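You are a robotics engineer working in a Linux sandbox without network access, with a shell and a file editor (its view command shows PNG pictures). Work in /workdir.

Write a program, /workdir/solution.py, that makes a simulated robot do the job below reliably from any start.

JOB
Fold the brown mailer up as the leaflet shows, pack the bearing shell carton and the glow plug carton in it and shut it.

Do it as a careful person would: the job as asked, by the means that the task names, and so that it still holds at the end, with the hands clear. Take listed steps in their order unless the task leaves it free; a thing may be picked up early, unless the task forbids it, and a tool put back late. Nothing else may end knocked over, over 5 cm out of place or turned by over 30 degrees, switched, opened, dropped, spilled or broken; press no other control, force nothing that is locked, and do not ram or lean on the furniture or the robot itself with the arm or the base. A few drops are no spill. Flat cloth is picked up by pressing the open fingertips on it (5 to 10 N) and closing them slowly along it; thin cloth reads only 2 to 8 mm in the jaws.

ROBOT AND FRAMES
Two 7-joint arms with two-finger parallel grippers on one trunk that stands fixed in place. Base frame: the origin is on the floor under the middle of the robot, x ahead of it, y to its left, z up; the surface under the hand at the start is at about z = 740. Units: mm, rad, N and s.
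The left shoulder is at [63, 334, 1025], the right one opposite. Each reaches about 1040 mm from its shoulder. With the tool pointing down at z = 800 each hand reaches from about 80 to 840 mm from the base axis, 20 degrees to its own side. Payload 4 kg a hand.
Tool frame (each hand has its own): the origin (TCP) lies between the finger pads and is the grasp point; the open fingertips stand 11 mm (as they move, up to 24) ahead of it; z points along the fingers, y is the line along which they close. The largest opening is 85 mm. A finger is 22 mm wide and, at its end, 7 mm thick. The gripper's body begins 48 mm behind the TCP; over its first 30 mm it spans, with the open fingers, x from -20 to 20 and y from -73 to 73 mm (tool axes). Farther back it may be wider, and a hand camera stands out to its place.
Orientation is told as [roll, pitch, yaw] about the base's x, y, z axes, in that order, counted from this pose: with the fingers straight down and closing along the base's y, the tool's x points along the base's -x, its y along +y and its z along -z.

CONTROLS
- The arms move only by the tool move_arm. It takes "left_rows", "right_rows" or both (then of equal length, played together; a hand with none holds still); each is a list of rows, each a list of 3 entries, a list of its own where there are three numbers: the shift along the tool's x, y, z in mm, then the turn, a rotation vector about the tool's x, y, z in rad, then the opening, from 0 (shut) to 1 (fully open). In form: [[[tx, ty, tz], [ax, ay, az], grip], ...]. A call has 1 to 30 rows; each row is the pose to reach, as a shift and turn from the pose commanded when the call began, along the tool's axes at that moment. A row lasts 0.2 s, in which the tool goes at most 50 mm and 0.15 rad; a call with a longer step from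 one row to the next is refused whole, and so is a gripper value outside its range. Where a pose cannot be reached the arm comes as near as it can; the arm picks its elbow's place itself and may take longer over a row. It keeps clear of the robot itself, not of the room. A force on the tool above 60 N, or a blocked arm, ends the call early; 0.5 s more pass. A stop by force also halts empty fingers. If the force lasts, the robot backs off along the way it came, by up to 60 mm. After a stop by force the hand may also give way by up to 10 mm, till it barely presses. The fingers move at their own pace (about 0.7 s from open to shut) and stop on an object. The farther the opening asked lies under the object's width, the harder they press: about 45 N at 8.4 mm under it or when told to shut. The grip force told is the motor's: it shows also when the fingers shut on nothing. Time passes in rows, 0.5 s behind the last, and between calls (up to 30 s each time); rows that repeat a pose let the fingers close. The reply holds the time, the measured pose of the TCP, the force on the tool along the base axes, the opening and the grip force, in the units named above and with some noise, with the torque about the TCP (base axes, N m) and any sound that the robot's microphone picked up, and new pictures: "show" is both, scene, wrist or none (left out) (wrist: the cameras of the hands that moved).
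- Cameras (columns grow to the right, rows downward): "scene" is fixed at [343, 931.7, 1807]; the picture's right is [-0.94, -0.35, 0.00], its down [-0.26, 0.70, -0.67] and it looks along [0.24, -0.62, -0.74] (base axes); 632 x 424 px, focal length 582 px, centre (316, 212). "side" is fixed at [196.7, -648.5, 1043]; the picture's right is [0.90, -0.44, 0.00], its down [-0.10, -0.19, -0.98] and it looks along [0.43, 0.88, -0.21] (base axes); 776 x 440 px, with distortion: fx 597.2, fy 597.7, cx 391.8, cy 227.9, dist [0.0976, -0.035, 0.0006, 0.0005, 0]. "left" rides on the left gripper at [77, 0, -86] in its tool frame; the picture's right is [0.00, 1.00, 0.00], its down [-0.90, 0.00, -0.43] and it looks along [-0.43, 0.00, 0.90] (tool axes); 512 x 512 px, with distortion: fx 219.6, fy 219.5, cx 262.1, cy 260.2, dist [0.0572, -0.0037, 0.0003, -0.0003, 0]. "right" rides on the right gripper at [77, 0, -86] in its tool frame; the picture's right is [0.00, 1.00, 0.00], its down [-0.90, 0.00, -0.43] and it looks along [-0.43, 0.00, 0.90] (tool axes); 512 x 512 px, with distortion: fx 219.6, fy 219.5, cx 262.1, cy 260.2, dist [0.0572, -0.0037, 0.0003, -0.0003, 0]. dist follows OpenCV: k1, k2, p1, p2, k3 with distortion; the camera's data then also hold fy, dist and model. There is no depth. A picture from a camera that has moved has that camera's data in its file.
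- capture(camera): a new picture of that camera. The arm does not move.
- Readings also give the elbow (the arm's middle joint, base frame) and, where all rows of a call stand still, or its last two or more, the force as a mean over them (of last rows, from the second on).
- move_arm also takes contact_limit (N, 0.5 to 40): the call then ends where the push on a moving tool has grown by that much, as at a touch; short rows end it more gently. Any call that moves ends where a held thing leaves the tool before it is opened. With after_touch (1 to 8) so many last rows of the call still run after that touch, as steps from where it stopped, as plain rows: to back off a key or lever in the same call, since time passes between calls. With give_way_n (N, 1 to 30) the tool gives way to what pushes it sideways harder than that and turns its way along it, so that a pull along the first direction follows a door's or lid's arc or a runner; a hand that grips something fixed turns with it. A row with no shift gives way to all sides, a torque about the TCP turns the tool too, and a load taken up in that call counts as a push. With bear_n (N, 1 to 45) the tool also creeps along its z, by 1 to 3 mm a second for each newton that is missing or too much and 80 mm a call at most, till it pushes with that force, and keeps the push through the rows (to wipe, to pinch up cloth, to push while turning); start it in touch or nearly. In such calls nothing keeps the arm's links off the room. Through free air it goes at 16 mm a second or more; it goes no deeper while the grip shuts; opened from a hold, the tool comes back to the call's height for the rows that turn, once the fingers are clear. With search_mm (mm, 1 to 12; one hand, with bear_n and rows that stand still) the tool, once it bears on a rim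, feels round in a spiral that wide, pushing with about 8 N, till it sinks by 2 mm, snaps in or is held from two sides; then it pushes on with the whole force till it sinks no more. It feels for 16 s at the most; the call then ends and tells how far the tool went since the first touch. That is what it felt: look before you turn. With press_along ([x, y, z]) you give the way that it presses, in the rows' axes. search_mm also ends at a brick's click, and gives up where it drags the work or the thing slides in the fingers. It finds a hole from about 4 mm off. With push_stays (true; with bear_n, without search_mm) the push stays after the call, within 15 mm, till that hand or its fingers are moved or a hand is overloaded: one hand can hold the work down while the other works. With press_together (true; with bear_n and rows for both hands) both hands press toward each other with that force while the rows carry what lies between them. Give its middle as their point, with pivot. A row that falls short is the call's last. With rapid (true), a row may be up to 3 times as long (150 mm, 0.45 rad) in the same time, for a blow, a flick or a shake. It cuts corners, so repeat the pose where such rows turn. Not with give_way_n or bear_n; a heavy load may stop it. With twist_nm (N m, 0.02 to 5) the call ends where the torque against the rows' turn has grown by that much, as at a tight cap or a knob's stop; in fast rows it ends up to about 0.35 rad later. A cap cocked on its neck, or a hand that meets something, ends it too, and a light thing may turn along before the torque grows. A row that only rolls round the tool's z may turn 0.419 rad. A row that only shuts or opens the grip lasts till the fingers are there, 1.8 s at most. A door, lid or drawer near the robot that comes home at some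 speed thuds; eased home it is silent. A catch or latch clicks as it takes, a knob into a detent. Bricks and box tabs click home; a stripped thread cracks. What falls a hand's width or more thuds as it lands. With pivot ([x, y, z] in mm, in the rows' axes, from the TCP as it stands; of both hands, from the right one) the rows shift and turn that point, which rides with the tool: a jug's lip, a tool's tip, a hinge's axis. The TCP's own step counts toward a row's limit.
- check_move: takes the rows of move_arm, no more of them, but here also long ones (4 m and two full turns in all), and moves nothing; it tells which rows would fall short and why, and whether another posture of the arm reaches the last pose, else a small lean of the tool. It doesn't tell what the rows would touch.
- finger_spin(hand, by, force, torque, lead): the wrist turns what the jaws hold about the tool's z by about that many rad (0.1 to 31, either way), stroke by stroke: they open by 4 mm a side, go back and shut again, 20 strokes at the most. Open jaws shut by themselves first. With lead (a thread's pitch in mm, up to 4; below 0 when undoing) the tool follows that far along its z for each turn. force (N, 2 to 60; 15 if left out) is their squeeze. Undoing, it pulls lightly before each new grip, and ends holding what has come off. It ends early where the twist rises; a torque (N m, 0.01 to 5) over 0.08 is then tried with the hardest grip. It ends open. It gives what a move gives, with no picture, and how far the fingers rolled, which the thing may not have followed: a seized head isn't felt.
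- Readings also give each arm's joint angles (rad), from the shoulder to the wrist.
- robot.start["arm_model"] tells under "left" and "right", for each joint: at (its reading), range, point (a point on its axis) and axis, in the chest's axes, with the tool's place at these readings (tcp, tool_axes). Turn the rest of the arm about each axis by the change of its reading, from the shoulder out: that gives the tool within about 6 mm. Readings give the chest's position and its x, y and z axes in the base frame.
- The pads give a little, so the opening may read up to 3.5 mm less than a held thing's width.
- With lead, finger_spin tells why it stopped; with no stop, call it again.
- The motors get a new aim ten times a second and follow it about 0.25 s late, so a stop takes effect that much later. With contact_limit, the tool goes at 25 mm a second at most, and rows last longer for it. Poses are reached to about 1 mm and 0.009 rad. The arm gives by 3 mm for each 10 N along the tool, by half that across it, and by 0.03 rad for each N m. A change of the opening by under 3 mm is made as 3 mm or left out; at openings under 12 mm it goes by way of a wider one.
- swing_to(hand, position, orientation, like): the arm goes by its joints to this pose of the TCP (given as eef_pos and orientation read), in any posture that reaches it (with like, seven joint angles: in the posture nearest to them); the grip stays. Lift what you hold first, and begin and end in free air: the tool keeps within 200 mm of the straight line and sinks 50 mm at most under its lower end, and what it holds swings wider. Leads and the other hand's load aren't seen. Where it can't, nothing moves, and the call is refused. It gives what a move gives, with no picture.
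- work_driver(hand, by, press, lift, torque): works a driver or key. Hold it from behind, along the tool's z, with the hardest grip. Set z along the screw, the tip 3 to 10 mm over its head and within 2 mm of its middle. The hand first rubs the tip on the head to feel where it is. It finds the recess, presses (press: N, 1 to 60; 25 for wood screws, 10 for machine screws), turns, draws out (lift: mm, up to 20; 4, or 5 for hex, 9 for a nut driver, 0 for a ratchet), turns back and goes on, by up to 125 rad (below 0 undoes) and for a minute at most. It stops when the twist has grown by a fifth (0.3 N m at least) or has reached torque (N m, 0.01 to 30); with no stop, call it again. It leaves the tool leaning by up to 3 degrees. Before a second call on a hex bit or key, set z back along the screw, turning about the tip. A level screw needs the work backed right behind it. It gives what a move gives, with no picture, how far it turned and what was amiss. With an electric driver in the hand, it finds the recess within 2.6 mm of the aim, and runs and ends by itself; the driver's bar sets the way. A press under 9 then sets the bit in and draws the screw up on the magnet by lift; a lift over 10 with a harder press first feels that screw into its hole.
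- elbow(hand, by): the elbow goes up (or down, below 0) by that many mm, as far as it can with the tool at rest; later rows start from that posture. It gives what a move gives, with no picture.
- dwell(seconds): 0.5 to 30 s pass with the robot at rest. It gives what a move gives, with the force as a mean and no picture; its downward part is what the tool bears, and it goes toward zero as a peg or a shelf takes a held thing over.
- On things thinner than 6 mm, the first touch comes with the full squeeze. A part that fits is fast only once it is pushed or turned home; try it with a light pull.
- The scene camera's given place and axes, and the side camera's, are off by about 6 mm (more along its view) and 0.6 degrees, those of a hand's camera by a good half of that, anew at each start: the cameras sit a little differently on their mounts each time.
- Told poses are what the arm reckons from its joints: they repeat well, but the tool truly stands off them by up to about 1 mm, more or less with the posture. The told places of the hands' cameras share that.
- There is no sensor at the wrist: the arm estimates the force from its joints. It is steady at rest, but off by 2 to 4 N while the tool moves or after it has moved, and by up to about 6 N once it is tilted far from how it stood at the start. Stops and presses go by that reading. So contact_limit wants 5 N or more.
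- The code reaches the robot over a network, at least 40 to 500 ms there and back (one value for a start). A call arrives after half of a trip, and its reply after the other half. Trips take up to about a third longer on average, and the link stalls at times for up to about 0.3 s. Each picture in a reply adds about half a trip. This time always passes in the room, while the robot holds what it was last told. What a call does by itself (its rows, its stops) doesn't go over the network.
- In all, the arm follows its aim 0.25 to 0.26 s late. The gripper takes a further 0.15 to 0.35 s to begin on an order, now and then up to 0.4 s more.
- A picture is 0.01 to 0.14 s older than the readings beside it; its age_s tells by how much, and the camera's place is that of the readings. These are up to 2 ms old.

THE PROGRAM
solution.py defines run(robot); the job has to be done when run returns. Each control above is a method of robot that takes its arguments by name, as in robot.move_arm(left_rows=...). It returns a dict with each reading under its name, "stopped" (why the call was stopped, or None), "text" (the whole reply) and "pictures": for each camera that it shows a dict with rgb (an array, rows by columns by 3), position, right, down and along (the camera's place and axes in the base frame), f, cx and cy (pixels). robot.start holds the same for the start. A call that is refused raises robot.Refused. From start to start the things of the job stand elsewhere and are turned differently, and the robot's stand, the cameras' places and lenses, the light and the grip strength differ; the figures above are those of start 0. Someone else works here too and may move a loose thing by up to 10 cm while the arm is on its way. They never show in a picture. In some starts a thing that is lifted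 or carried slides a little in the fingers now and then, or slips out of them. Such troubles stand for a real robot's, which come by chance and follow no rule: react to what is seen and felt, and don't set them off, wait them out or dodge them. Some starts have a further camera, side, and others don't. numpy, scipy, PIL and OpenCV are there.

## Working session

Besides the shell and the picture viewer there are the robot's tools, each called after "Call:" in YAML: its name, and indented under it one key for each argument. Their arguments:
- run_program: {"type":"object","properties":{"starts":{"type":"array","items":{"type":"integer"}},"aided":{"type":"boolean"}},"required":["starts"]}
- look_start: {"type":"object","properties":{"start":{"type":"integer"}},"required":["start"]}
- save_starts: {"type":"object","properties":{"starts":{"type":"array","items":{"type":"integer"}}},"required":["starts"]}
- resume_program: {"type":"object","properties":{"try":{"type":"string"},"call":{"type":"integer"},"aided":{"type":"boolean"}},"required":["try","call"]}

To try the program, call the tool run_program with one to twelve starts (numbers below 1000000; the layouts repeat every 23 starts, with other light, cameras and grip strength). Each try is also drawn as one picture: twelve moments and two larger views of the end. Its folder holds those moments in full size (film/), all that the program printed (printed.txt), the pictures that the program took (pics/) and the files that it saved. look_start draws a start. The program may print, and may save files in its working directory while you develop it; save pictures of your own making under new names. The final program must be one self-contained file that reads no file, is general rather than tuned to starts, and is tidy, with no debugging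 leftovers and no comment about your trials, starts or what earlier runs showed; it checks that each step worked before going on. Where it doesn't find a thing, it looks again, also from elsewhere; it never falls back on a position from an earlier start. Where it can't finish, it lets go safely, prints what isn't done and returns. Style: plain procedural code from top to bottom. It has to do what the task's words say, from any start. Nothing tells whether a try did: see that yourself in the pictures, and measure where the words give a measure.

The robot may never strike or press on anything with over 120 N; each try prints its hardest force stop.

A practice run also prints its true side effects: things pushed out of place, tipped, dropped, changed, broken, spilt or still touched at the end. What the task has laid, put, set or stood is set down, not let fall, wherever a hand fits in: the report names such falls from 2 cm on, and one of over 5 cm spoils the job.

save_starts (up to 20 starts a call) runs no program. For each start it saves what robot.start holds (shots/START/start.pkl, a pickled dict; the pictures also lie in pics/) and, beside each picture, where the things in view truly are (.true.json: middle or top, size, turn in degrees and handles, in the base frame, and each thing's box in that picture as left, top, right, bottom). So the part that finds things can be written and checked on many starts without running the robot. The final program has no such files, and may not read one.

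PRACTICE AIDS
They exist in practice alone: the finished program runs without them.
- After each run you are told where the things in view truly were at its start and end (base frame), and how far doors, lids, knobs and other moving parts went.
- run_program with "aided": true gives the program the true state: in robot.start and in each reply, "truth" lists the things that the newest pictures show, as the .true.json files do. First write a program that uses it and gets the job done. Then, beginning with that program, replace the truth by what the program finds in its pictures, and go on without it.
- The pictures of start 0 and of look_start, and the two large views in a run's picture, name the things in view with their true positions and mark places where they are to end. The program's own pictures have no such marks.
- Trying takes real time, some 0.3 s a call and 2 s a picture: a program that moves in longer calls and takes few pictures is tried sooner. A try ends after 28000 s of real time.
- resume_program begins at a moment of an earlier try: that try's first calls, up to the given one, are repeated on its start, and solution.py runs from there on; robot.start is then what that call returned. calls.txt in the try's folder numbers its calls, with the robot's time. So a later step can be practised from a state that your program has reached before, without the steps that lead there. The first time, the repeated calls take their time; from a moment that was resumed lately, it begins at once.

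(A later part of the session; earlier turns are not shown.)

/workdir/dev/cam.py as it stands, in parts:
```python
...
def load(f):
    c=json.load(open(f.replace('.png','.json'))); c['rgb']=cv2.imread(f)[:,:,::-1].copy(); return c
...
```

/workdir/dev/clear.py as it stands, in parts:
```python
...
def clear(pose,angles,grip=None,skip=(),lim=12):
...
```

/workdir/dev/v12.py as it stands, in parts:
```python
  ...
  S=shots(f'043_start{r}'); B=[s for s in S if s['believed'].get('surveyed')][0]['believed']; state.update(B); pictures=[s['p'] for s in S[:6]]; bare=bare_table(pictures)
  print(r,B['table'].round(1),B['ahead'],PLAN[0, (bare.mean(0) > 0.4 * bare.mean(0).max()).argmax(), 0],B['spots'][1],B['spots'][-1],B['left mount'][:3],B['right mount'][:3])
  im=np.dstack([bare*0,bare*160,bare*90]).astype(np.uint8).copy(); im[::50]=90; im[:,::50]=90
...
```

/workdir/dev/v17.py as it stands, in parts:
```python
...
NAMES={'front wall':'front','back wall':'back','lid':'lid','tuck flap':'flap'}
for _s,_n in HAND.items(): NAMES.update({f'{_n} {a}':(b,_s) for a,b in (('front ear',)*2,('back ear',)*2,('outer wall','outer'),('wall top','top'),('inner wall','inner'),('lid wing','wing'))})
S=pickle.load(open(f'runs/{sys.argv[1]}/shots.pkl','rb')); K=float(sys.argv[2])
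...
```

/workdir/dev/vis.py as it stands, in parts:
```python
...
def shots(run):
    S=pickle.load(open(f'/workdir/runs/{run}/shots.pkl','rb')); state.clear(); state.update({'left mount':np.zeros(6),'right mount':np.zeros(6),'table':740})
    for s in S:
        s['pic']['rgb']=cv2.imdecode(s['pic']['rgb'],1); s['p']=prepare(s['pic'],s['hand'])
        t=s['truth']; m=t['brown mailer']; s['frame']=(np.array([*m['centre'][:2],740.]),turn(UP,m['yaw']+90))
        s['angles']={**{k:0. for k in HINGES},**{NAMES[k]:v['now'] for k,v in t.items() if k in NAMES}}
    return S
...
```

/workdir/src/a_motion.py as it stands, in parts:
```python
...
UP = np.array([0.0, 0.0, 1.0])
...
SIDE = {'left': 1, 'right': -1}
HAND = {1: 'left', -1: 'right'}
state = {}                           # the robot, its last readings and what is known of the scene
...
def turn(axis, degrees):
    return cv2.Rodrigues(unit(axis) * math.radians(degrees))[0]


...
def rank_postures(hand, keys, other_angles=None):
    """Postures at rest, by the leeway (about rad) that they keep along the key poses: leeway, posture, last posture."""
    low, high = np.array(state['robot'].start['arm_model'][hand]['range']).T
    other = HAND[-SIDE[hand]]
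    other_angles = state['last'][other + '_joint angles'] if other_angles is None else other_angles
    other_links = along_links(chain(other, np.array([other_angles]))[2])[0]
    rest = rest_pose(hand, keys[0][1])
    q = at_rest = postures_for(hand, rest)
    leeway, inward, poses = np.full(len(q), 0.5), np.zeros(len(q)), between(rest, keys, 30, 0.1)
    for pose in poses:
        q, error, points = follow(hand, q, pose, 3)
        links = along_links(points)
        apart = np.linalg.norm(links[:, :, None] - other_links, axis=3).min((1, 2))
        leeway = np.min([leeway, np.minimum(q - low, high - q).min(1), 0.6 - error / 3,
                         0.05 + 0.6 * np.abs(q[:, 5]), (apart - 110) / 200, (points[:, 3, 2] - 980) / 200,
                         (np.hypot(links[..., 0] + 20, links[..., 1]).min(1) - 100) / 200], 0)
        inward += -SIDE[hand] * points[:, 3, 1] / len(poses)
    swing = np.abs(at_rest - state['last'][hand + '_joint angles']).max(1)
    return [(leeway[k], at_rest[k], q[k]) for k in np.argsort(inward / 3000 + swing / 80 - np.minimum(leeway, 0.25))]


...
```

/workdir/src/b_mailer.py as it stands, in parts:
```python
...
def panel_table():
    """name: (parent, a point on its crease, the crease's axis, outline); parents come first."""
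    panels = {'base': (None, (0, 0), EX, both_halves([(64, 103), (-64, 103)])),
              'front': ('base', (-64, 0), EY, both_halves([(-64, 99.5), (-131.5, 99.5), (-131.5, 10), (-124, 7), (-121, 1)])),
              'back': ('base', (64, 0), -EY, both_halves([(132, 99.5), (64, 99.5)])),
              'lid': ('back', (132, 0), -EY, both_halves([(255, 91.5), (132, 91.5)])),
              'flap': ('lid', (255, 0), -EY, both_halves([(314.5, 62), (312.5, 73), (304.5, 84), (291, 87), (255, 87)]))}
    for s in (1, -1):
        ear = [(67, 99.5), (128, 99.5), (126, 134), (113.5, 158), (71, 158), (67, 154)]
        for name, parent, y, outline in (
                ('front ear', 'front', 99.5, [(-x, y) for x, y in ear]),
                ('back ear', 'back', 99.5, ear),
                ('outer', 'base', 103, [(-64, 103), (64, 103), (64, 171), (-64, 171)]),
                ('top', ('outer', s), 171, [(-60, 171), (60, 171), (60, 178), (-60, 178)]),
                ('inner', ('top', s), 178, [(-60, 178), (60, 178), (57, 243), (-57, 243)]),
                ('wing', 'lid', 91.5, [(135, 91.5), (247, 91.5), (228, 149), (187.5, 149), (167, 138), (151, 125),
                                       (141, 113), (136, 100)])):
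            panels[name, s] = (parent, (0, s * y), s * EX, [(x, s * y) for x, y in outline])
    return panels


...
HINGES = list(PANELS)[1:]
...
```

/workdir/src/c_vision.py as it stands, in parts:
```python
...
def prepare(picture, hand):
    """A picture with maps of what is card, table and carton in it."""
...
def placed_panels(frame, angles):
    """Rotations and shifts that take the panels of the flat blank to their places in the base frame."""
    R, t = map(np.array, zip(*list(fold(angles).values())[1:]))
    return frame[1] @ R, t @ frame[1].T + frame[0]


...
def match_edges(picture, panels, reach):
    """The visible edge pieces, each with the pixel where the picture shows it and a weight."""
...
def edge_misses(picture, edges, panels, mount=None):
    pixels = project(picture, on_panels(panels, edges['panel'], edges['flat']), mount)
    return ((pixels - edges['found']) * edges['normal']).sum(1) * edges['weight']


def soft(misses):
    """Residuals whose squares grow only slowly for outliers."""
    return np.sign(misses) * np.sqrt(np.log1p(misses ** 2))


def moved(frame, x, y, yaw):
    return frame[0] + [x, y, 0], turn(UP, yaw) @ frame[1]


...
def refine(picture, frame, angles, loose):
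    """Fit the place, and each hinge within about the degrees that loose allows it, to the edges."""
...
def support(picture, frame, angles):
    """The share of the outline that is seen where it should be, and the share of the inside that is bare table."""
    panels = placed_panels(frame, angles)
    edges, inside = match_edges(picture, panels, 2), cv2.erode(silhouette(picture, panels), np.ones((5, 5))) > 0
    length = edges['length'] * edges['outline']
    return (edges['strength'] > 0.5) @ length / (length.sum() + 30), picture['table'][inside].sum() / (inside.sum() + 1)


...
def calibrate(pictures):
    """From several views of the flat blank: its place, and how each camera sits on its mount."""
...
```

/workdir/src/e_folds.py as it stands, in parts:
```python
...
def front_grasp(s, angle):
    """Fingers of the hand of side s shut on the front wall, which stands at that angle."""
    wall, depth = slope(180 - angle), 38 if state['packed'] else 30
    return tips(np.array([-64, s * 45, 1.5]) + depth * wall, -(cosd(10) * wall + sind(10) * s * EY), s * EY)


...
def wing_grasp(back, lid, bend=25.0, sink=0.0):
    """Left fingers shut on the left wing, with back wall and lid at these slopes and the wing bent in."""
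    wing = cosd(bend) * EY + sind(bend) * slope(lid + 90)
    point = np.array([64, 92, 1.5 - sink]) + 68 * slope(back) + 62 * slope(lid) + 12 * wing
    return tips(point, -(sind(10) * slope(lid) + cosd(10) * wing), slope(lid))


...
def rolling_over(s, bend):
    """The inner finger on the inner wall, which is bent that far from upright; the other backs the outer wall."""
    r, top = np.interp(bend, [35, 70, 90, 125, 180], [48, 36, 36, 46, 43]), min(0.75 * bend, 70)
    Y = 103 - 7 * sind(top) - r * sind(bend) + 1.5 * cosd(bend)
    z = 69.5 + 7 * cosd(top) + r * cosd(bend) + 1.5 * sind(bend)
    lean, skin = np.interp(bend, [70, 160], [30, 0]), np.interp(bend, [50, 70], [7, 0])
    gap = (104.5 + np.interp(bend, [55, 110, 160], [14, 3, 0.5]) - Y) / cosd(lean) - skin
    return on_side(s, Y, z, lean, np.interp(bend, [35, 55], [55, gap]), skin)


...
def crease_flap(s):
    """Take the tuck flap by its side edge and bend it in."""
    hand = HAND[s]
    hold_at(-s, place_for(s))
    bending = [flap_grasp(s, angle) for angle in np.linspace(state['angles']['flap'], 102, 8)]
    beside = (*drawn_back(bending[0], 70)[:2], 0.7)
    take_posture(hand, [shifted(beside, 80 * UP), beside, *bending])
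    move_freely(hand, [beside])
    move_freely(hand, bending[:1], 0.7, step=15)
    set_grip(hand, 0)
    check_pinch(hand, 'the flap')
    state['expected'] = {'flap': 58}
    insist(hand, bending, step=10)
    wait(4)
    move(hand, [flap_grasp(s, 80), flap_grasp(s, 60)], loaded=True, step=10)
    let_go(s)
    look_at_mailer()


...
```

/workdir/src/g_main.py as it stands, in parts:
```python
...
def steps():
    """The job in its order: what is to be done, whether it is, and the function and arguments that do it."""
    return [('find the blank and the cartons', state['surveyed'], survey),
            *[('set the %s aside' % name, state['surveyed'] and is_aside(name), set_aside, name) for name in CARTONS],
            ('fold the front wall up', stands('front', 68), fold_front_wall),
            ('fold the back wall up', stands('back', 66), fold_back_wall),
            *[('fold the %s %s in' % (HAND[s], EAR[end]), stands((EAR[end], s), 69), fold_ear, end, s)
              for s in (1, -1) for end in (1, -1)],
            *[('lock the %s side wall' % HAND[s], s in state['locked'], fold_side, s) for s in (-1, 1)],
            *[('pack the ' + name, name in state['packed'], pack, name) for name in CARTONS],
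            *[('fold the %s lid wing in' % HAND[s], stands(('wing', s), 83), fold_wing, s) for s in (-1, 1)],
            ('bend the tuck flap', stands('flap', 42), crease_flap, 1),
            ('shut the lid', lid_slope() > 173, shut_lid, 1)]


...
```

```bash
cd /workdir && cat > dev/v18.py <<'E'
# calibration study: v18.py run
import glob,pickle,sys
exec(''.join(open(f).read() for f in sorted(glob.glob('/workdir/src/[a-y]_*.py'))))
S=pickle.load(open(f'runs/{sys.argv[1]}/shots.pkl','rb'))
print([(k,s['hand'][0],s['kind'][:7],s['stage'][:8]) for k,s in enumerate(S[:12])])
state.update(S[7]['believed'])
m=S[0]['truth']['brown mailer']; print(m)
tf=(np.array([*m['centre'][:2],740.]),turn(UP,m['yaw']+90))
f=state['mailer']; print('survey err',(f[0]-tf[0])@f[1],math.degrees(math.atan2(f[1][1,0],f[1][0,0]))-m['yaw']-90)
P=[prepare({**s['pic'],'rgb':cv2.imdecode(s['pic']['rgb'],1)},s['hand']) for s in S[:8] if s['kind']=='picture_from']
ims=[]
for p in P:
    e=match_edges(p,placed_panels(f,state['angles']),4); r=((e['pixels']-e['found'])*e['normal']).sum(1); w=e['weight']*e['outline']
    g,a=refine(p,f,state['angles'],{})
    print(p['hand'],p['f'],p['cx'],p['cy'],p['age_s'],'mean',round((r*w).sum()/w.sum(),2),'rms',round(math.sqrt((r*r*w).sum()/w.sum()),2),'single err',np.round((g[0]-tf[0])@f[1],1),np.round(support(p,f,state['angles']),2))
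    im=cv2.resize(p['rgb'],None,fx=2,fy=2,interpolation=cv2.INTER_CUBIC)
    for q in e['pixels']: cv2.circle(im,tuple(np.int32((q*2+.5)*4)),4,(255,0,0),-1,shift=2)
    ims.append(im[:760,100:900])
while len(ims)%3: ims.append(ims[0]*0)
cv2.imwrite('/tmp/cal.png',np.vstack([np.hstack(ims[k:k+3]) for k in range(0,len(ims),3)])[...,::-1])
E
python dev/v18.py 062_start259; python dev/v18.py 062_start236
```

```text
[(0, 'l', 'picture', 'survey'), (1, 'r', 'picture', 'survey'), (2, 'l', 'picture', 'survey'), (3, 'l', 'picture', 'survey'), (4, 'r', 'picture', 'survey'), (5, 'r', 'picture', 'survey'), (6, 'r', 'pick_up', 'set_asid'), (7, 'r', 'carry', 'set_asid'), (8, 'l', 'pick_up', 'set_asid'), (9, 'l', 'carry', 'set_asid'), (10, 'r', 'check_p', 'fold_fro'), (11, 'r', 'picture', 'fold_fro')]
{'name': 'brown mailer', 'centre': [501.0, 14.0, 741.0], 'size': [206.0, 128.0, 3.0], 'yaw': -104.0, 'tilt': 0, 'foot_top_z': [740.0, 743.0], 'seen': 4, 'fresh': True}
survey err [ 1.1963949   1.74260195 -0.43635209] -0.42566980569093005
left 219.6 262.1 260.2 0.028 mean -0.29 rms 0.84 single err [ 0.3  4.1 -0.4] [0.9 0. ]
right 219.6 262.1 260.2 0.046 mean -0.29 rms 0.5 single err [ 1.   0.4 -0.4] [0.92 0.  ]
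left 219.6 262.1 260.2 0.022 mean -0.04 rms 0.56 single err [ 2.1  1.6 -0.4] [0.96 0.  ]
left 219.6 262.1 260.2 0.042 mean -0.26 rms 0.64 single err [ 1.2  0.6 -0.4] [0.96 0.  ]
right 219.6 262.1 260.2 0.044 mean 0.01 rms 0.61 single err [ 1.   2.6 -0.4] [0.96 0.  ]
right 219.6 262.1 260.2 0.017 mean -0.07 rms 0.63 single err [ 0.6  1.6 -0.4] [0.97 0.  ]
[(0, 'l', 'picture', 'survey'), (1, 'r', 'picture', 'survey'), (2, 'l', 'picture', 'survey'), (3, 'l', 'picture', 'survey'), (4, 'r', 'picture', 'survey'), (5, 'r', 'picture', 'survey'), (6, 'r', 'pick_up', 'set_asid'), (7, 'r', 'picture', 'set_asid'), (8, 'r', 'picture', 'set_asid'), (9, 'l', 'pick_up', 'set_asid'), (10, 'l', 'carry', 'set_asid'), (11, 'r', 'check_p', 'fold_fro')]
{'name': 'brown mailer', 'centre': [501.0, 14.0, 741.0], 'size': [206.0, 128.0, 3.0], 'yaw': -104.0, 'tilt': 0, 'foot_top_z': [740.0, 743.0], 'seen': 4, 'fresh': True}
survey err [ 3.24208771  0.25120209 -0.23635209] -0.15134309069452456
left 219.6 262.1 260.2 0.084 mean -0.01 rms 0.67 single err [ 2.4  0.6 -0.2] [0.92 0.  ]
right 219.6 262.1 260.2 0.106 mean -0.27 rms 0.74 single err [ 3.1 -2.6 -0.2] [0.91 0.  ]
left 219.6 262.1 260.2 0.101 mean 0.12 rms 1.36 single err [ 2.8 -3.3 -0.2] [0.9 0. ]
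left 219.6 262.1 260.2 0.102 mean -0.08 rms 0.72 single err [ 2.7  1.2 -0.2] [0.97 0.  ]
right 219.6 262.1 260.2 0.086 mean -0.08 rms 0.59 single err [ 4.1  0.5 -0.2] [0.96 0.  ]
right 219.6 262.1 260.2 0.104 mean -0.02 rms 0.83 single err [ 4.3  1.4 -0.2] [0.97 0.  ]
right 219.6 262.1 260.2 0.078 mean 0.1 rms 1.91 single err [ 4.7  4.  -0.2] [0.86 0.  ]
```

View /tmp/cal.png

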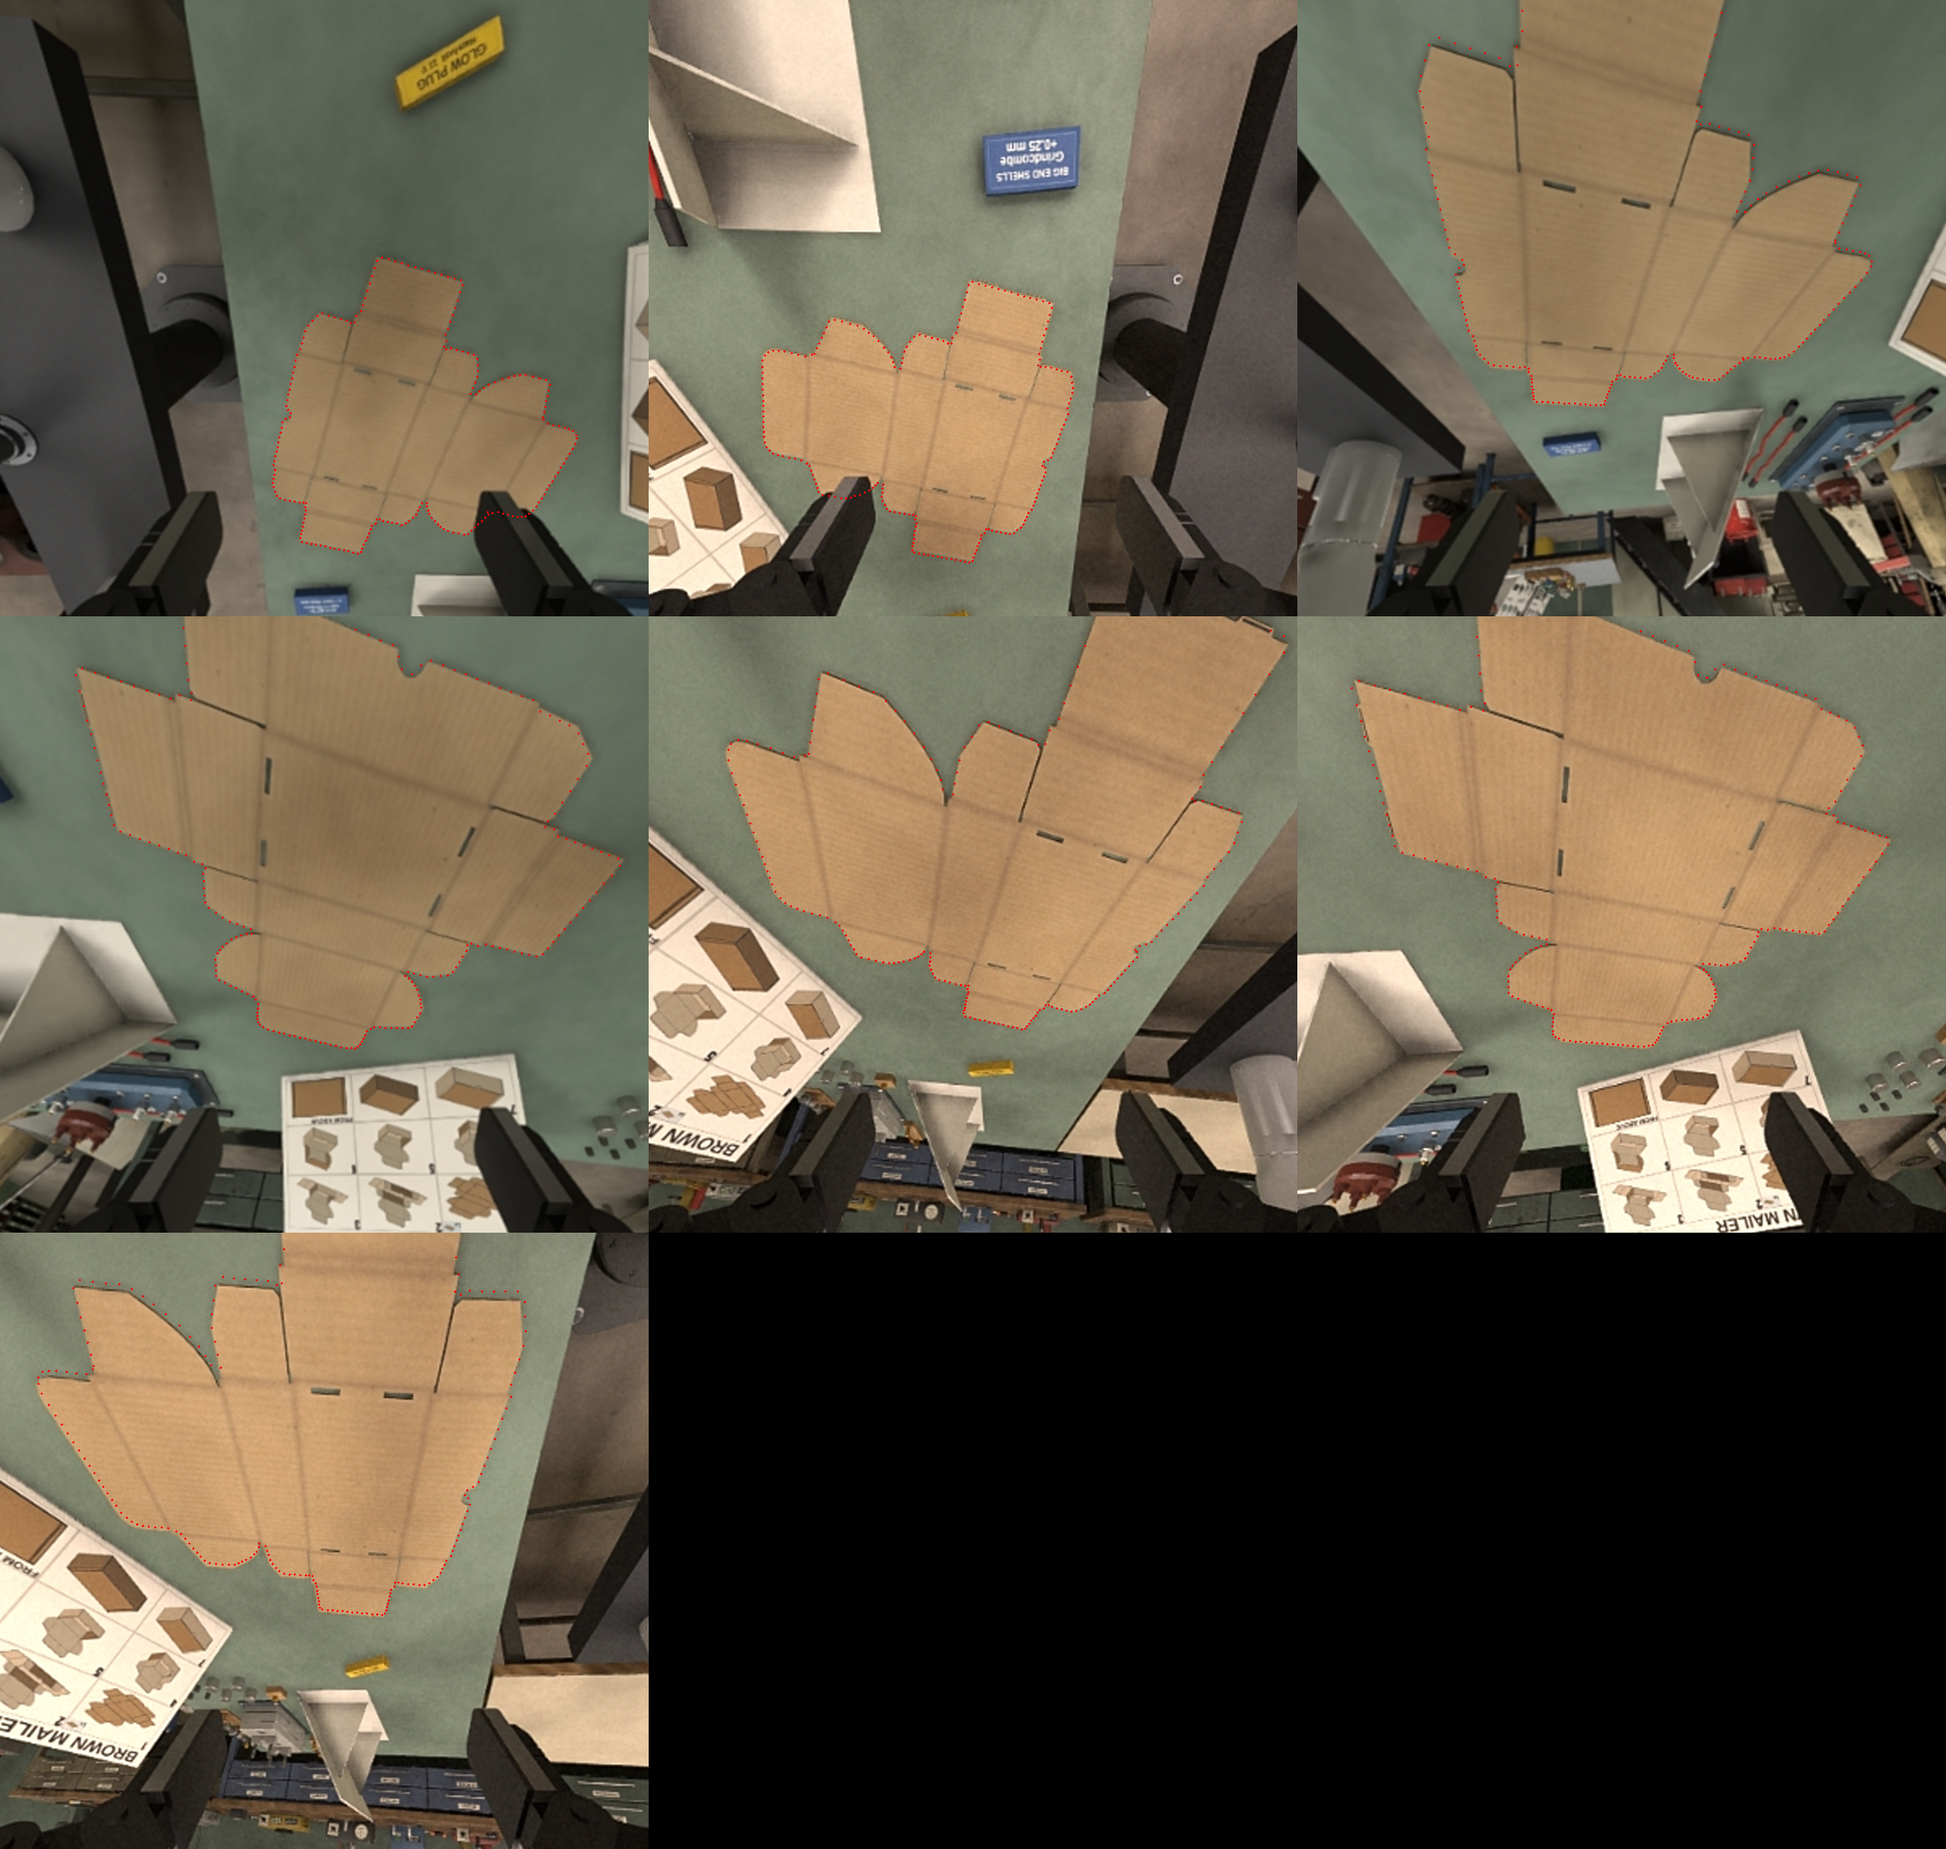

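```bash
cd /workdir && cat > dev/v19.py <<'E'
# per-picture mount against the true mailer: v19.py run [all]
import glob,pickle,sys
exec(''.join(open(f).read() for f in sorted(glob.glob('/workdir/src/[a-y]_*.py'))))
NAMES={'front wall':'front','back wall':'back','lid':'lid','tuck flap':'flap'}
for _s,_n in HAND.items(): NAMES.update({f'{_n} {a}':(b,_s) for a,b in (('front ear',)*2,('back ear',)*2,('outer wall','outer'),('wall top','top'),('inner wall','inner'),('lid wing','wing'))})
S=pickle.load(open(f'runs/{sys.argv[1]}/shots.pkl','rb'))
np.set_printoptions(suppress=True,linewidth=200)
state.update(S[8]['believed']); print('cal',np.round(state['left mount'],2),np.round(state['right mount'],2))
for k,s in enumerate(S[:int(sys.argv[2])]):
    if s['kind']!='picture_from': continue
    m=s['truth']['brown mailer']; tf=(np.array([*m['centre'][:2],740.]),turn(UP,m['yaw']+90))
    a={**dict.fromkeys(HINGES,0.),**{NAMES[n]:t['now'] for n,t in s['truth'].items() if n in NAMES}}
    p=prepare({**s['pic'],'rgb':cv2.imdecode(s['pic']['rgb'],1)},s['hand']); h=s['hand']; keepm=state[h+' mount']; v=keepm.copy(); pan=placed_panels(tf,a)
    for reach in (8,8,4,2,2):
        state[h+' mount']=v; e=match_edges(p,pan,reach)
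        v=least_squares(lambda v: soft(edge_misses(p,e,pan,v)*3/reach),v).x
    r=edge_misses(p,e,pan,v); state[h+' mount']=keepm
    print(k,h[0],np.round(v,2),'rms',round(np.sqrt((r**2).mean()),2),'age',p['age_s'],'q',np.round(s['last'][h+'_joint angles'],2))
E
python dev/v19.py 062_start236 26; python dev/v19.py 062_start259 24
```

```text
cal [-0.85 -1.25  7.82  0.14 -0.19  0.21] [-2.08 -0.58  1.06  0.35 -0.18  0.04]
0 l [-2.27 -3.43  8.07  0.36 -0.09  0.28] rms 0.26 age 0.084 q [-0.29  0.48 -1.13  1.11  0.44  1.79 -2.26]
1 r [-3.61  2.61  2.32  0.33 -0.52  0.14] rms 0.2 age 0.106 q [-0.3   0.48 -1.13  1.12  0.44  1.78 -2.26]
2 l [-4.28 -4.26  5.14  0.2  -0.3   0.05] rms 0.3 age 0.101 q [-0.78  1.   -1.7   1.52  0.64  1.2  -2.33]
3 l [-2.12 -5.15  4.58  0.42 -0.25  0.17] rms 0.41 age 0.102 q [-0.14  0.61 -1.57  1.62 -2.11 -1.39 -1.52]
4 r [-2.95 -0.19  1.24  0.44 -0.7  -0.16] rms 0.34 age 0.086 q [-0.78  1.   -1.7   1.52  0.64  1.21 -2.32]
5 r [-0.94  0.98 -0.59 -0.25 -0.11  0.24] rms 0.42 age 0.104 q [-0.14  0.61 -1.57  1.62 -2.12 -1.39 -1.52]
7 r [-3.25  0.02 -0.02 -0.09 -0.81 -0.21] rms 0.3 age 0.078 q [-0.74  1.05 -2.12  1.82 -2.15 -1.28  0.02]
8 r [-3.24  2.67  3.95  0.32 -0.58  0.14] rms 0.17 age 0.075 q [-0.92  0.47 -1.55  1.34 -2.67 -1.78  1.04]
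12 r [ 0.3   0.04  0.21 -0.12 -0.33 -0.31] rms 0.35 age 0.095 q [-0.73  1.05 -2.12  1.82 -2.14 -1.29  0.  ]
14 l [ 1.77 -5.11  4.26  0.26  0.67 -0.33] rms 0.4 age 0.103 q [-0.91  0.88 -1.87  1.72  0.48  1.2  -2.34]
15 l [ 0.52 -4.83  4.26  0.26  0.16  0.39] rms 0.5 age 0.098 q [-0.86  0.94 -1.93  1.72 -2.56 -1.23  0.7 ]
16 l [ 4.12 -5.97  4.12  0.42  0.88 -0.02] rms 0.51 age 0.079 q [-0.74  0.96 -1.86  1.61 -2.58 -1.29  0.83]
17 l [ 3.28 -7.78  3.19  0.61  0.71  0.11] rms 0.54 age 0.087 q [-0.77  0.88 -1.77  1.6   0.46  1.24 -2.2 ]
18 l [ 2.81 -8.14  3.52  0.63  0.71 -0.05] rms 0.54 age 0.092 q [-0.76  0.88 -1.76  1.6   0.45  1.24 -2.2 ]
19 l [ 2.32 -6.01  4.78  0.36  0.56 -0.06] rms 0.53 age 0.103 q [-0.76  0.88 -1.76  1.59  0.46  1.25 -2.21]
21 r [-3.11 -2.46 -0.49  0.06 -0.58 -0.4 ] rms 0.46 age 0.098 q [-0.51  0.81 -2.01  1.91 -2.15 -1.08 -0.31]
22 r [-2.28 -3.28 -1.07  0.12 -0.41 -0.39] rms 0.45 age 0.098 q [-0.47  0.81 -1.99  1.88 -2.14 -1.09 -0.32]
23 r [-1.35 -4.43 -1.16  0.38 -0.36 -0.81] rms 0.49 age 0.086 q [-0.59  1.03 -2.02  1.71 -2.25 -1.26  0.26]
24 r [-3.69 -4.6  -1.05  0.47 -1.   -0.26] rms 0.5 age 0.084 q [-0.59  1.04 -2.02  1.7  -2.23 -1.27  0.24]
25 r [-5.12 -0.37 -1.81 -0.01 -1.   -0.59] rms 0.41 age 0.088 q [-0.59  1.04 -2.02  1.7  -2.24 -1.27  0.25]
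cal [-2.26 -5.35  0.76  0.28 -0.08 -0.32] [ 1.15 -1.72  3.68  0.17 -0.25 -0.18]
0 l [-4.77 -3.56  4.73  0.45 -0.24  0.03] rms 0.27 age 0.028 q [-0.3   0.48 -1.13  1.12  0.44  1.79 -2.25]
1 r [-0.65 -0.16  4.49 -0.02 -0.48  0.18] rms 0.2 age 0.046 q [-0.3   0.47 -1.11  1.12  0.43  1.78 -2.25]
2 l [-6.72 -5.62  1.05  0.4  -0.44 -0.11] rms 0.29 age 0.022 q [-0.78  1.   -1.7   1.52  0.64  1.2  -2.32]
3 l [-3.7  -5.9   0.25  0.24 -0.39 -0.04] rms 0.41 age 0.042 q [-0.13  0.62 -1.56  1.61 -2.11 -1.4  -1.52]
4 r [-1.02 -2.01  2.17  0.11 -0.78 -0.07] rms 0.35 age 0.044 q [-0.78  1.   -1.7   1.52  0.64  1.2  -2.32]
5 r [-0.33  0.98  3.07 -0.17 -0.51  0.17] rms 0.39 age 0.017 q [-0.14  0.61 -1.56  1.63 -2.11 -1.39 -1.53]
11 r [ 1.9  -1.27  1.19 -0.1  -0.21 -0.24] rms 0.34 age 0.016 q [-0.74  1.04 -2.12  1.83 -2.15 -1.28 -0.  ]
13 l [-3.65 -4.97  0.04  0.29 -0.12 -0.21] rms 0.38 age 0.029 q [-0.92  0.88 -1.86  1.72  0.48  1.18 -2.33]
14 l [ 0.99 -6.05  0.74  0.53  0.38  0.01] rms 0.47 age 0.015 q [-0.87  0.95 -1.94  1.71 -2.56 -1.24  0.71]
15 l [ 3.31 -6.43 -0.32  0.63  0.89 -0.27] rms 0.46 age 0.036 q [-0.74  0.96 -1.86  1.6  -2.58 -1.29  0.84]
16 l [ 2.94 -6.59 -0.19  0.54  0.87 -0.24] rms 0.51 age 0.032 q [-0.76  0.89 -1.77  1.6   0.46  1.25 -2.2 ]
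17 l [-1.82 -6.46  0.56  0.52  0.14  0.04] rms 0.53 age 0.025 q [-0.76  0.88 -1.76  1.59  0.45  1.25 -2.2 ]
18 l [-2.75 -6.62  1.01  0.5   0.   -0.04] rms 0.5 age 0.047 q [-0.77  0.88 -1.77  1.6   0.46  1.24 -2.21]
20 r [-1.25 -2.3   2.44  0.06 -0.73 -0.19] rms 0.48 age 0.023 q [-0.5   0.82 -2.02  1.91 -2.15 -1.09 -0.31]
21 r [ 0.56 -3.2   2.16  0.09 -0.36 -0.18] rms 0.47 age 0.026 q [-0.49  0.8  -2.01  1.9  -2.15 -1.09 -0.33]
22 r [-3.65 -2.28  1.71  0.11 -0.94 -0.42] rms 0.47 age 0.029 q [-0.59  1.03 -2.02  1.7  -2.25 -1.26  0.26]
23 r [-3.   -3.46  2.04  0.16 -0.9  -0.26] rms 0.47 age 0.032 q [-0.59  1.04 -2.02  1.71 -2.24 -1.27  0.25]
```

```bash
cd /workdir && nproc && cat > dev/v20.py <<'E'
# compare calibration schemes on all logged runs: v20.py scheme...
import glob,pickle,sys,time,os
os.environ['OMP_NUM_THREADS']=os.environ['OPENBLAS_NUM_THREADS']='1'
exec(''.join(open(f).read() for f in sorted(glob.glob('/workdir/src/[a-y]_*.py'))))
NAMES={'front wall':'front','back wall':'back','lid':'lid','tuck flap':'flap'}
for _s,_n in HAND.items(): NAMES.update({f'{_n} {a}':(b,_s) for a,b in (('front ear',)*2,('back ear',)*2,('outer wall','outer'),('wall top','top'),('inner wall','inner'),('lid wing','wing'))})
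np.set_printoptions(suppress=True,linewidth=200)
exec(open('dev/cal.py').read())
def prep(s): return dict(prepare({**s['pic'],'rgb':cv2.imdecode(s['pic']['rgb'],1)},s['hand']),q=np.array(s['last'][s['hand']+'_joint angles']))
def truth(s):
    m=s['truth']['brown mailer']
    return (np.array([*m['centre'][:2],state['table']]),turn(UP,m['yaw']+90)),{**dict.fromkeys(HINGES,0.),**{NAMES[n]:t['now'] for n,t in s['truth'].items() if n in NAMES}}
def one(run):
    S=pickle.load(open(f'{run}/shots.pkl','rb')); first=[k for k,s in enumerate(S) if s['stage']!='survey'][0]
    state.clear(); state.update(S[first]['believed'])
    sv=[s for s in S[:first] if s['kind']=='picture_from'][-6:] if first!=7 else S[:6]
    P=[prep(s) for s in sv]; L=[s for s in S[first:] if s['kind']=='picture_from' and s['truth']['brown mailer']['fresh'] and not s['stage'].startswith('set_a')][::2]
    LP=[prep(s) for s in L]; out={}
    for name in sys.argv[1:]:
        state.update({h+' mount':np.zeros(6) for h in SIDE},angles=dict.fromkeys(HINGES,0.),mailer=sv[2]['believed']['mailer'])
        t=time.time(); globals()[name](P); t=time.time()-t
        tf=truth(sv[0])[0]; e0=((state['mailer'][0]-tf[0])@tf[1])[:2]; E=[]
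        for s,p in zip(L,LP):
            tf,a=truth(s); f,_=globals().get(name+'_refine',refine)(p,tf,a,{'front':4,'back':4,'lid':4} if a['back']>8 else {})
            e=((f[0]-tf[0])@tf[1])[:2]; E.append([SIDE[s['hand']],*e,math.degrees(math.asin((f[1]@tf[1].T)[1,0]))])
        out[name]=(e0,np.array(E),t)
    return run,out
import multiprocessing as mp
runs=sorted(os.path.dirname(f) for pat in ('048','057','06[2-9]','07?') for f in glob.glob(f'runs/{pat}_start*/shots.pkl'))
with mp.Pool(2) as p: R=p.map(one,runs,1)
for run,out in R:
    print(run[5:].ljust(13),*[f"| {e0[0]:4.1f} {e0[1]:4.1f} "+' '.join(f"{h}{E[E[:,0]==s,1].mean():4.1f} {E[E[:,0]==s,2].mean():4.1f}" for h,s in (('L',1),('R',-1))) for e0,E,t in out.values()])
for name in sys.argv[1:]:
    E=np.vstack([o[name][1] for _,o in R]); e0=np.array([o[name][0] for _,o in R])
    print(name,'survey mean',e0.mean(0).round(1),'rms',np.sqrt((e0**2).mean(0)).round(2),'looks mean X, sY',E[:,1].mean().round(2),(E[:,0]*E[:,2]).mean().round(2),'rms',np.sqrt((E[:,1:]**2).mean(0)).round(2),'max',np.abs(E[:,1:]).max(0).round(1),'t',round(np.mean([o[name][2] for _,o in R]),1))
E
cat > dev/cal.py <<'E'
def effects(pictures,own=(1,1,1,.15,.15,.15),gain=1.0):
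    frame, angles = state['mailer'], state['angles']
    leeway = np.array([50, 50, 20] + [3, 3, 8, 0.35, 0.35, 0.35] * 2 + list(own)*len(pictures))
    v=np.zeros(len(leeway))
    def mount(v, hand): return v[3:9] if hand == 'left' else v[9:15]
    def mine(v,k): return mount(v,pictures[k]['hand'])+v[15+6*k:21+6*k]
    def misses(v):
        panels = placed_panels(moved(frame, *v[:3]), angles)
        return np.hstack([soft(edge_misses(picture, edges, panels, mine(v,k)) * 4 / reach)
                          for k,(picture, edges) in enumerate(zip(pictures, found))] + [2*gain * v / leeway])
    for reach in (12, 8, 4, 2, 2):
        found=[]
        for k,picture in enumerate(pictures):
            state[picture['hand']+' mount']=mine(v,k); found.append(match_edges(picture, placed_panels(state['mailer'], angles), reach))
        v = least_squares(misses, v, x_scale=leeway, max_nfev=12).x
        state.update({hand + ' mount': mount(v, hand) for hand in SIDE}, mailer=moved(frame, *v[:3]))
def twice(P): calibrate(P); m=state['mailer']; effects(P,(.01,)*3+(.001,)*3)
E
time python dev/v20.py calibrate effects
```

```text
2
048_start1    |  1.0  0.9 L 0.1 -0.0 R-1.5  2.8 |  1.4  0.2 L 0.4 -0.9 R-0.2  2.9
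048_start14   |  1.8 -0.0 L 0.4 -2.1 R 0.9  1.1 |  1.8 -0.3 L 0.4 -2.9 R 1.2  2.1
048_start18   | -0.6 -0.2 L-1.5 -0.9 R-2.3  0.1 | -0.4 -0.2 L-0.5 -2.1 R-1.5  0.8
048_start2    |  2.0 -0.5 L 2.0 -2.9 R 1.6  0.7 |  2.1 -0.2 L 2.6 -3.7 R 2.3  1.9
048_start4    |  1.9  0.0 L 1.6 -1.3 R 1.1  0.8 |  2.0 -0.5 L 2.0 -2.3 R 1.9  1.8
048_start5    |  1.7  1.0 L 2.0 -1.0 R 1.2  2.2 |  1.8  0.6 L 2.2 -1.9 R 1.5  3.1
048_start6    |  1.9 -0.0 L 1.0 -1.5 R 2.1  1.9 |  1.7 -0.1 L 1.0 -2.3 R 2.1  2.3
048_start7    |  1.5 -0.5 L 0.1 -2.1 R 0.5  0.8 |  2.0 -0.3 L 1.1 -2.9 R 0.8  2.0
057_start10   |  1.3  0.2 L 1.2 -1.4 R-0.3  1.4 |  0.8 -0.2 L 1.3 -2.2 R 0.3  1.9
057_start11   |  1.6  0.4 L 2.4 -1.1 R 1.2  1.9 |  0.9 -0.1 L 2.3 -1.8 R 1.5  2.5
057_start15   |  0.4  0.3 L 0.1 -0.6 R 0.6  1.7 |  0.7  0.1 L 0.4 -0.9 R 0.7  3.0
057_start16   |  0.9  0.2 L 0.8 -2.6 R 0.5  0.6 |  1.2  0.0 L 1.0 -3.4 R 0.9  1.6
057_start17   | -0.1 -0.4 L-0.4 -1.2 R-1.4 -0.1 |  0.6 -0.7 L 0.5 -2.0 R-0.3  0.8
057_start19   |  1.3  0.5 L 0.5 -1.4 R 0.3  0.9 |  1.4  0.5 L 0.8 -2.7 R 0.4  2.2
057_start21   |  1.2  0.3 L 0.7 -0.6 R-0.3  1.5 |  1.4  0.0 L 1.3 -1.2 R 0.2  2.5
057_start22   | -0.0  1.2 L 0.2 -1.2 R-0.5  1.6 |  0.3  0.9 L 0.2 -1.8 R 0.2  2.7
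057_start8    |  0.2  0.3 L-0.8 -0.3 R-0.6  1.2 |  0.3 -0.3 L-0.3 -1.3 R 0.3  2.0
057_start9    |  1.9  0.5 L 1.0 -1.5 R 0.6  0.9 |  2.1  0.5 L 1.5 -2.3 R 1.0  2.0
062_start236  |  3.2  0.2 L 1.1 -5.4 R 3.2  5.0 |  2.6  0.1 L 1.2 -4.0 R 3.0  5.3
062_start242  |  1.7  0.7 L 0.8 -1.3 R 0.6  0.4 |  1.8  0.1 L 0.8 -1.7 R 1.2  1.3
062_start259  |  1.2  1.7 L 1.6 -0.0 R 0.1  3.2 |  1.5  1.5 L 2.1 -1.5 R 0.7  3.7
calibrate survey mean [1.2 0.3] rms [1.51 0.64] looks mean X, sY 0.56 -1.46 rms [1.41 1.97 0.4 ] max [5.  6.2 1.5] t 1.4
effects survey mean [1.3 0.1] rms [1.53 0.49] looks mean X, sY 0.97 -2.22 rms [1.51 2.49 0.36] max [5.1 6.4 1.4] t 4.1
real	1m42.206s
user	3m12.295s
sys	0m0.790s
```

```bash
cd /workdir && python - <<'E'
import pickle,glob,numpy as np,os
for f in sorted(f for pat in ('048','057','062') for f in glob.glob(f'runs/{pat}_start*/shots.pkl')):
    S=pickle.load(open(f,'rb'))
    L=[s for s in S if s['kind']=='picture_from' and s['stage']!='survey']
    o=[]
    for h in('left','right'):
        q=[s for s in L if s['hand']==h]
        o.append(f"{h[0]} age {np.mean([s['pic']['age_s'] for s in q]):.3f} f {q[0]['pic']['f']}")
    c=open(os.path.dirname(f)+'/calls.txt').read().split('\n')
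    print(f[5:-10].ljust(13),*o,c[2],c[3])
E
cat runs/061_start236/pics/000_left.json; echo; cat runs/061_start235/pics/000_left.json; echo;  cat runs/061_start236/pics/000_scene.json; echo; cat runs/061_start235/pics/000_scene.json
```

```text
048_start1    l age 0.036 f 219.6 r age 0.038 f 219.6 3 17.1 s dwell 4 17.4 s capture
048_start14   l age 0.037 f 219.6 r age 0.035 f 219.6 3 16.4 s dwell 4 16.4 s capture
048_start18   l age 0.034 f 219.6 r age 0.040 f 219.6 3 16.8 s dwell 4 17.2 s capture
048_start2    l age 0.099 f 219.6 r age 0.096 f 219.6 3 12.3 s dwell 4 12.5 s capture
048_start4    l age 0.035 f 219.6 r age 0.036 f 219.6 3 31.7 s move_arm 4 32.8 s dwell
048_start5    l age 0.038 f 219.6 r age 0.037 f 219.6 3 10.3 s dwell 4 10.7 s capture
048_start6    l age 0.033 f 219.6 r age 0.032 f 219.6 3 16.0 s dwell 4 16.1 s capture
048_start7    l age 0.034 f 219.6 r age 0.029 f 219.6 3 17.6 s dwell 4 17.6 s capture
057_start10   l age 0.036 f 219.6 r age 0.035 f 219.6 3 17.2 s dwell 4 17.3 s capture
057_start11   l age 0.077 f 219.6 r age 0.082 f 219.6 3 9.8 s dwell 4 10.0 s capture
057_start15   l age 0.026 f 219.6 r age 0.032 f 219.6 3 10.0 s dwell 4 10.3 s capture
057_start16   l age 0.032 f 219.6 r age 0.037 f 219.6 3 17.4 s dwell 4 17.8 s capture
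057_start17   l age 0.035 f 219.6 r age 0.034 f 219.6 3 14.7 s dwell 4 14.8 s capture
057_start19   l age 0.037 f 219.6 r age 0.031 f 219.6 3 16.9 s dwell 4 17.2 s capture
057_start21   l age 0.036 f 219.6 r age 0.037 f 219.6 3 13.7 s dwell 4 13.8 s capture
057_start22   l age 0.091 f 219.6 r age 0.085 f 219.6 3 17.2 s dwell 4 17.4 s capture
057_start8    l age 0.101 f 219.6 r age 0.100 f 219.6 3 10.5 s dwell 4 10.8 s capture
057_start9    l age 0.038 f 219.6 r age 0.035 f 219.6 3 14.2 s dwell 4 14.3 s capture
062_start236  l age 0.094 f 219.6 r age 0.091 f 219.6 3 16.5 s dwell 4 16.6 s capture
062_start242  l age 0.034 f 219.6 r age 0.037 f 219.6 3 8.7 s dwell 4 8.9 s capture
062_start259  l age 0.031 f 219.6 r age 0.029 f 219.6 3 16.6 s dwell 4 16.9 s capture
{"position": [400.4, 259.0, 1142.8], "right": [-0.0011, 1.0, -0.0006], "down": [0.9032, 0.0013, 0.4293], "along": [0.4293, -0.0001, -0.9032], "f": 219.6, "cx": 262.1, "cy": 260.2, "fy": 219.5, "dist": [0.0572, -0.0037, 0.0003, -0.0003, 0], "model": "radial", "age_s": 0.093}
{"position": [424.3, 311.0, 1135.3], "right": [0.0012, 1.0, 0.0004], "down": [0.9022, -0.0012, 0.4313], "along": [0.4313, -0.0002, -0.9022], "f": 219.6, "cx": 262.1, "cy": 260.2, "fy": 219.5, "dist": [0.0572, -0.0037, 0.0003, -0.0003, 0], "model": "radial", "age_s": 0.021}
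{"position": [515.5, -625.1, 1718.4], "right": [0.9988, 0.0498, 0.0], "down": [0.0403, -0.8081, -0.5876], "along": [-0.0292, 0.5869, -0.8091], "f": 423.3, "cx": 316.0, "cy": 212.0, "age_s": 0.079}
{"position": [325.7, 785.4, 1554.4], "right": [-0.9213, -0.3889, 0.0], "down": [-0.2927, 0.6932, -0.6586], "along": [0.2562, -0.6067, -0.7525], "f": 510.4, "cx": 316.0, "cy": 212.0, "age_s": 0.102}
```

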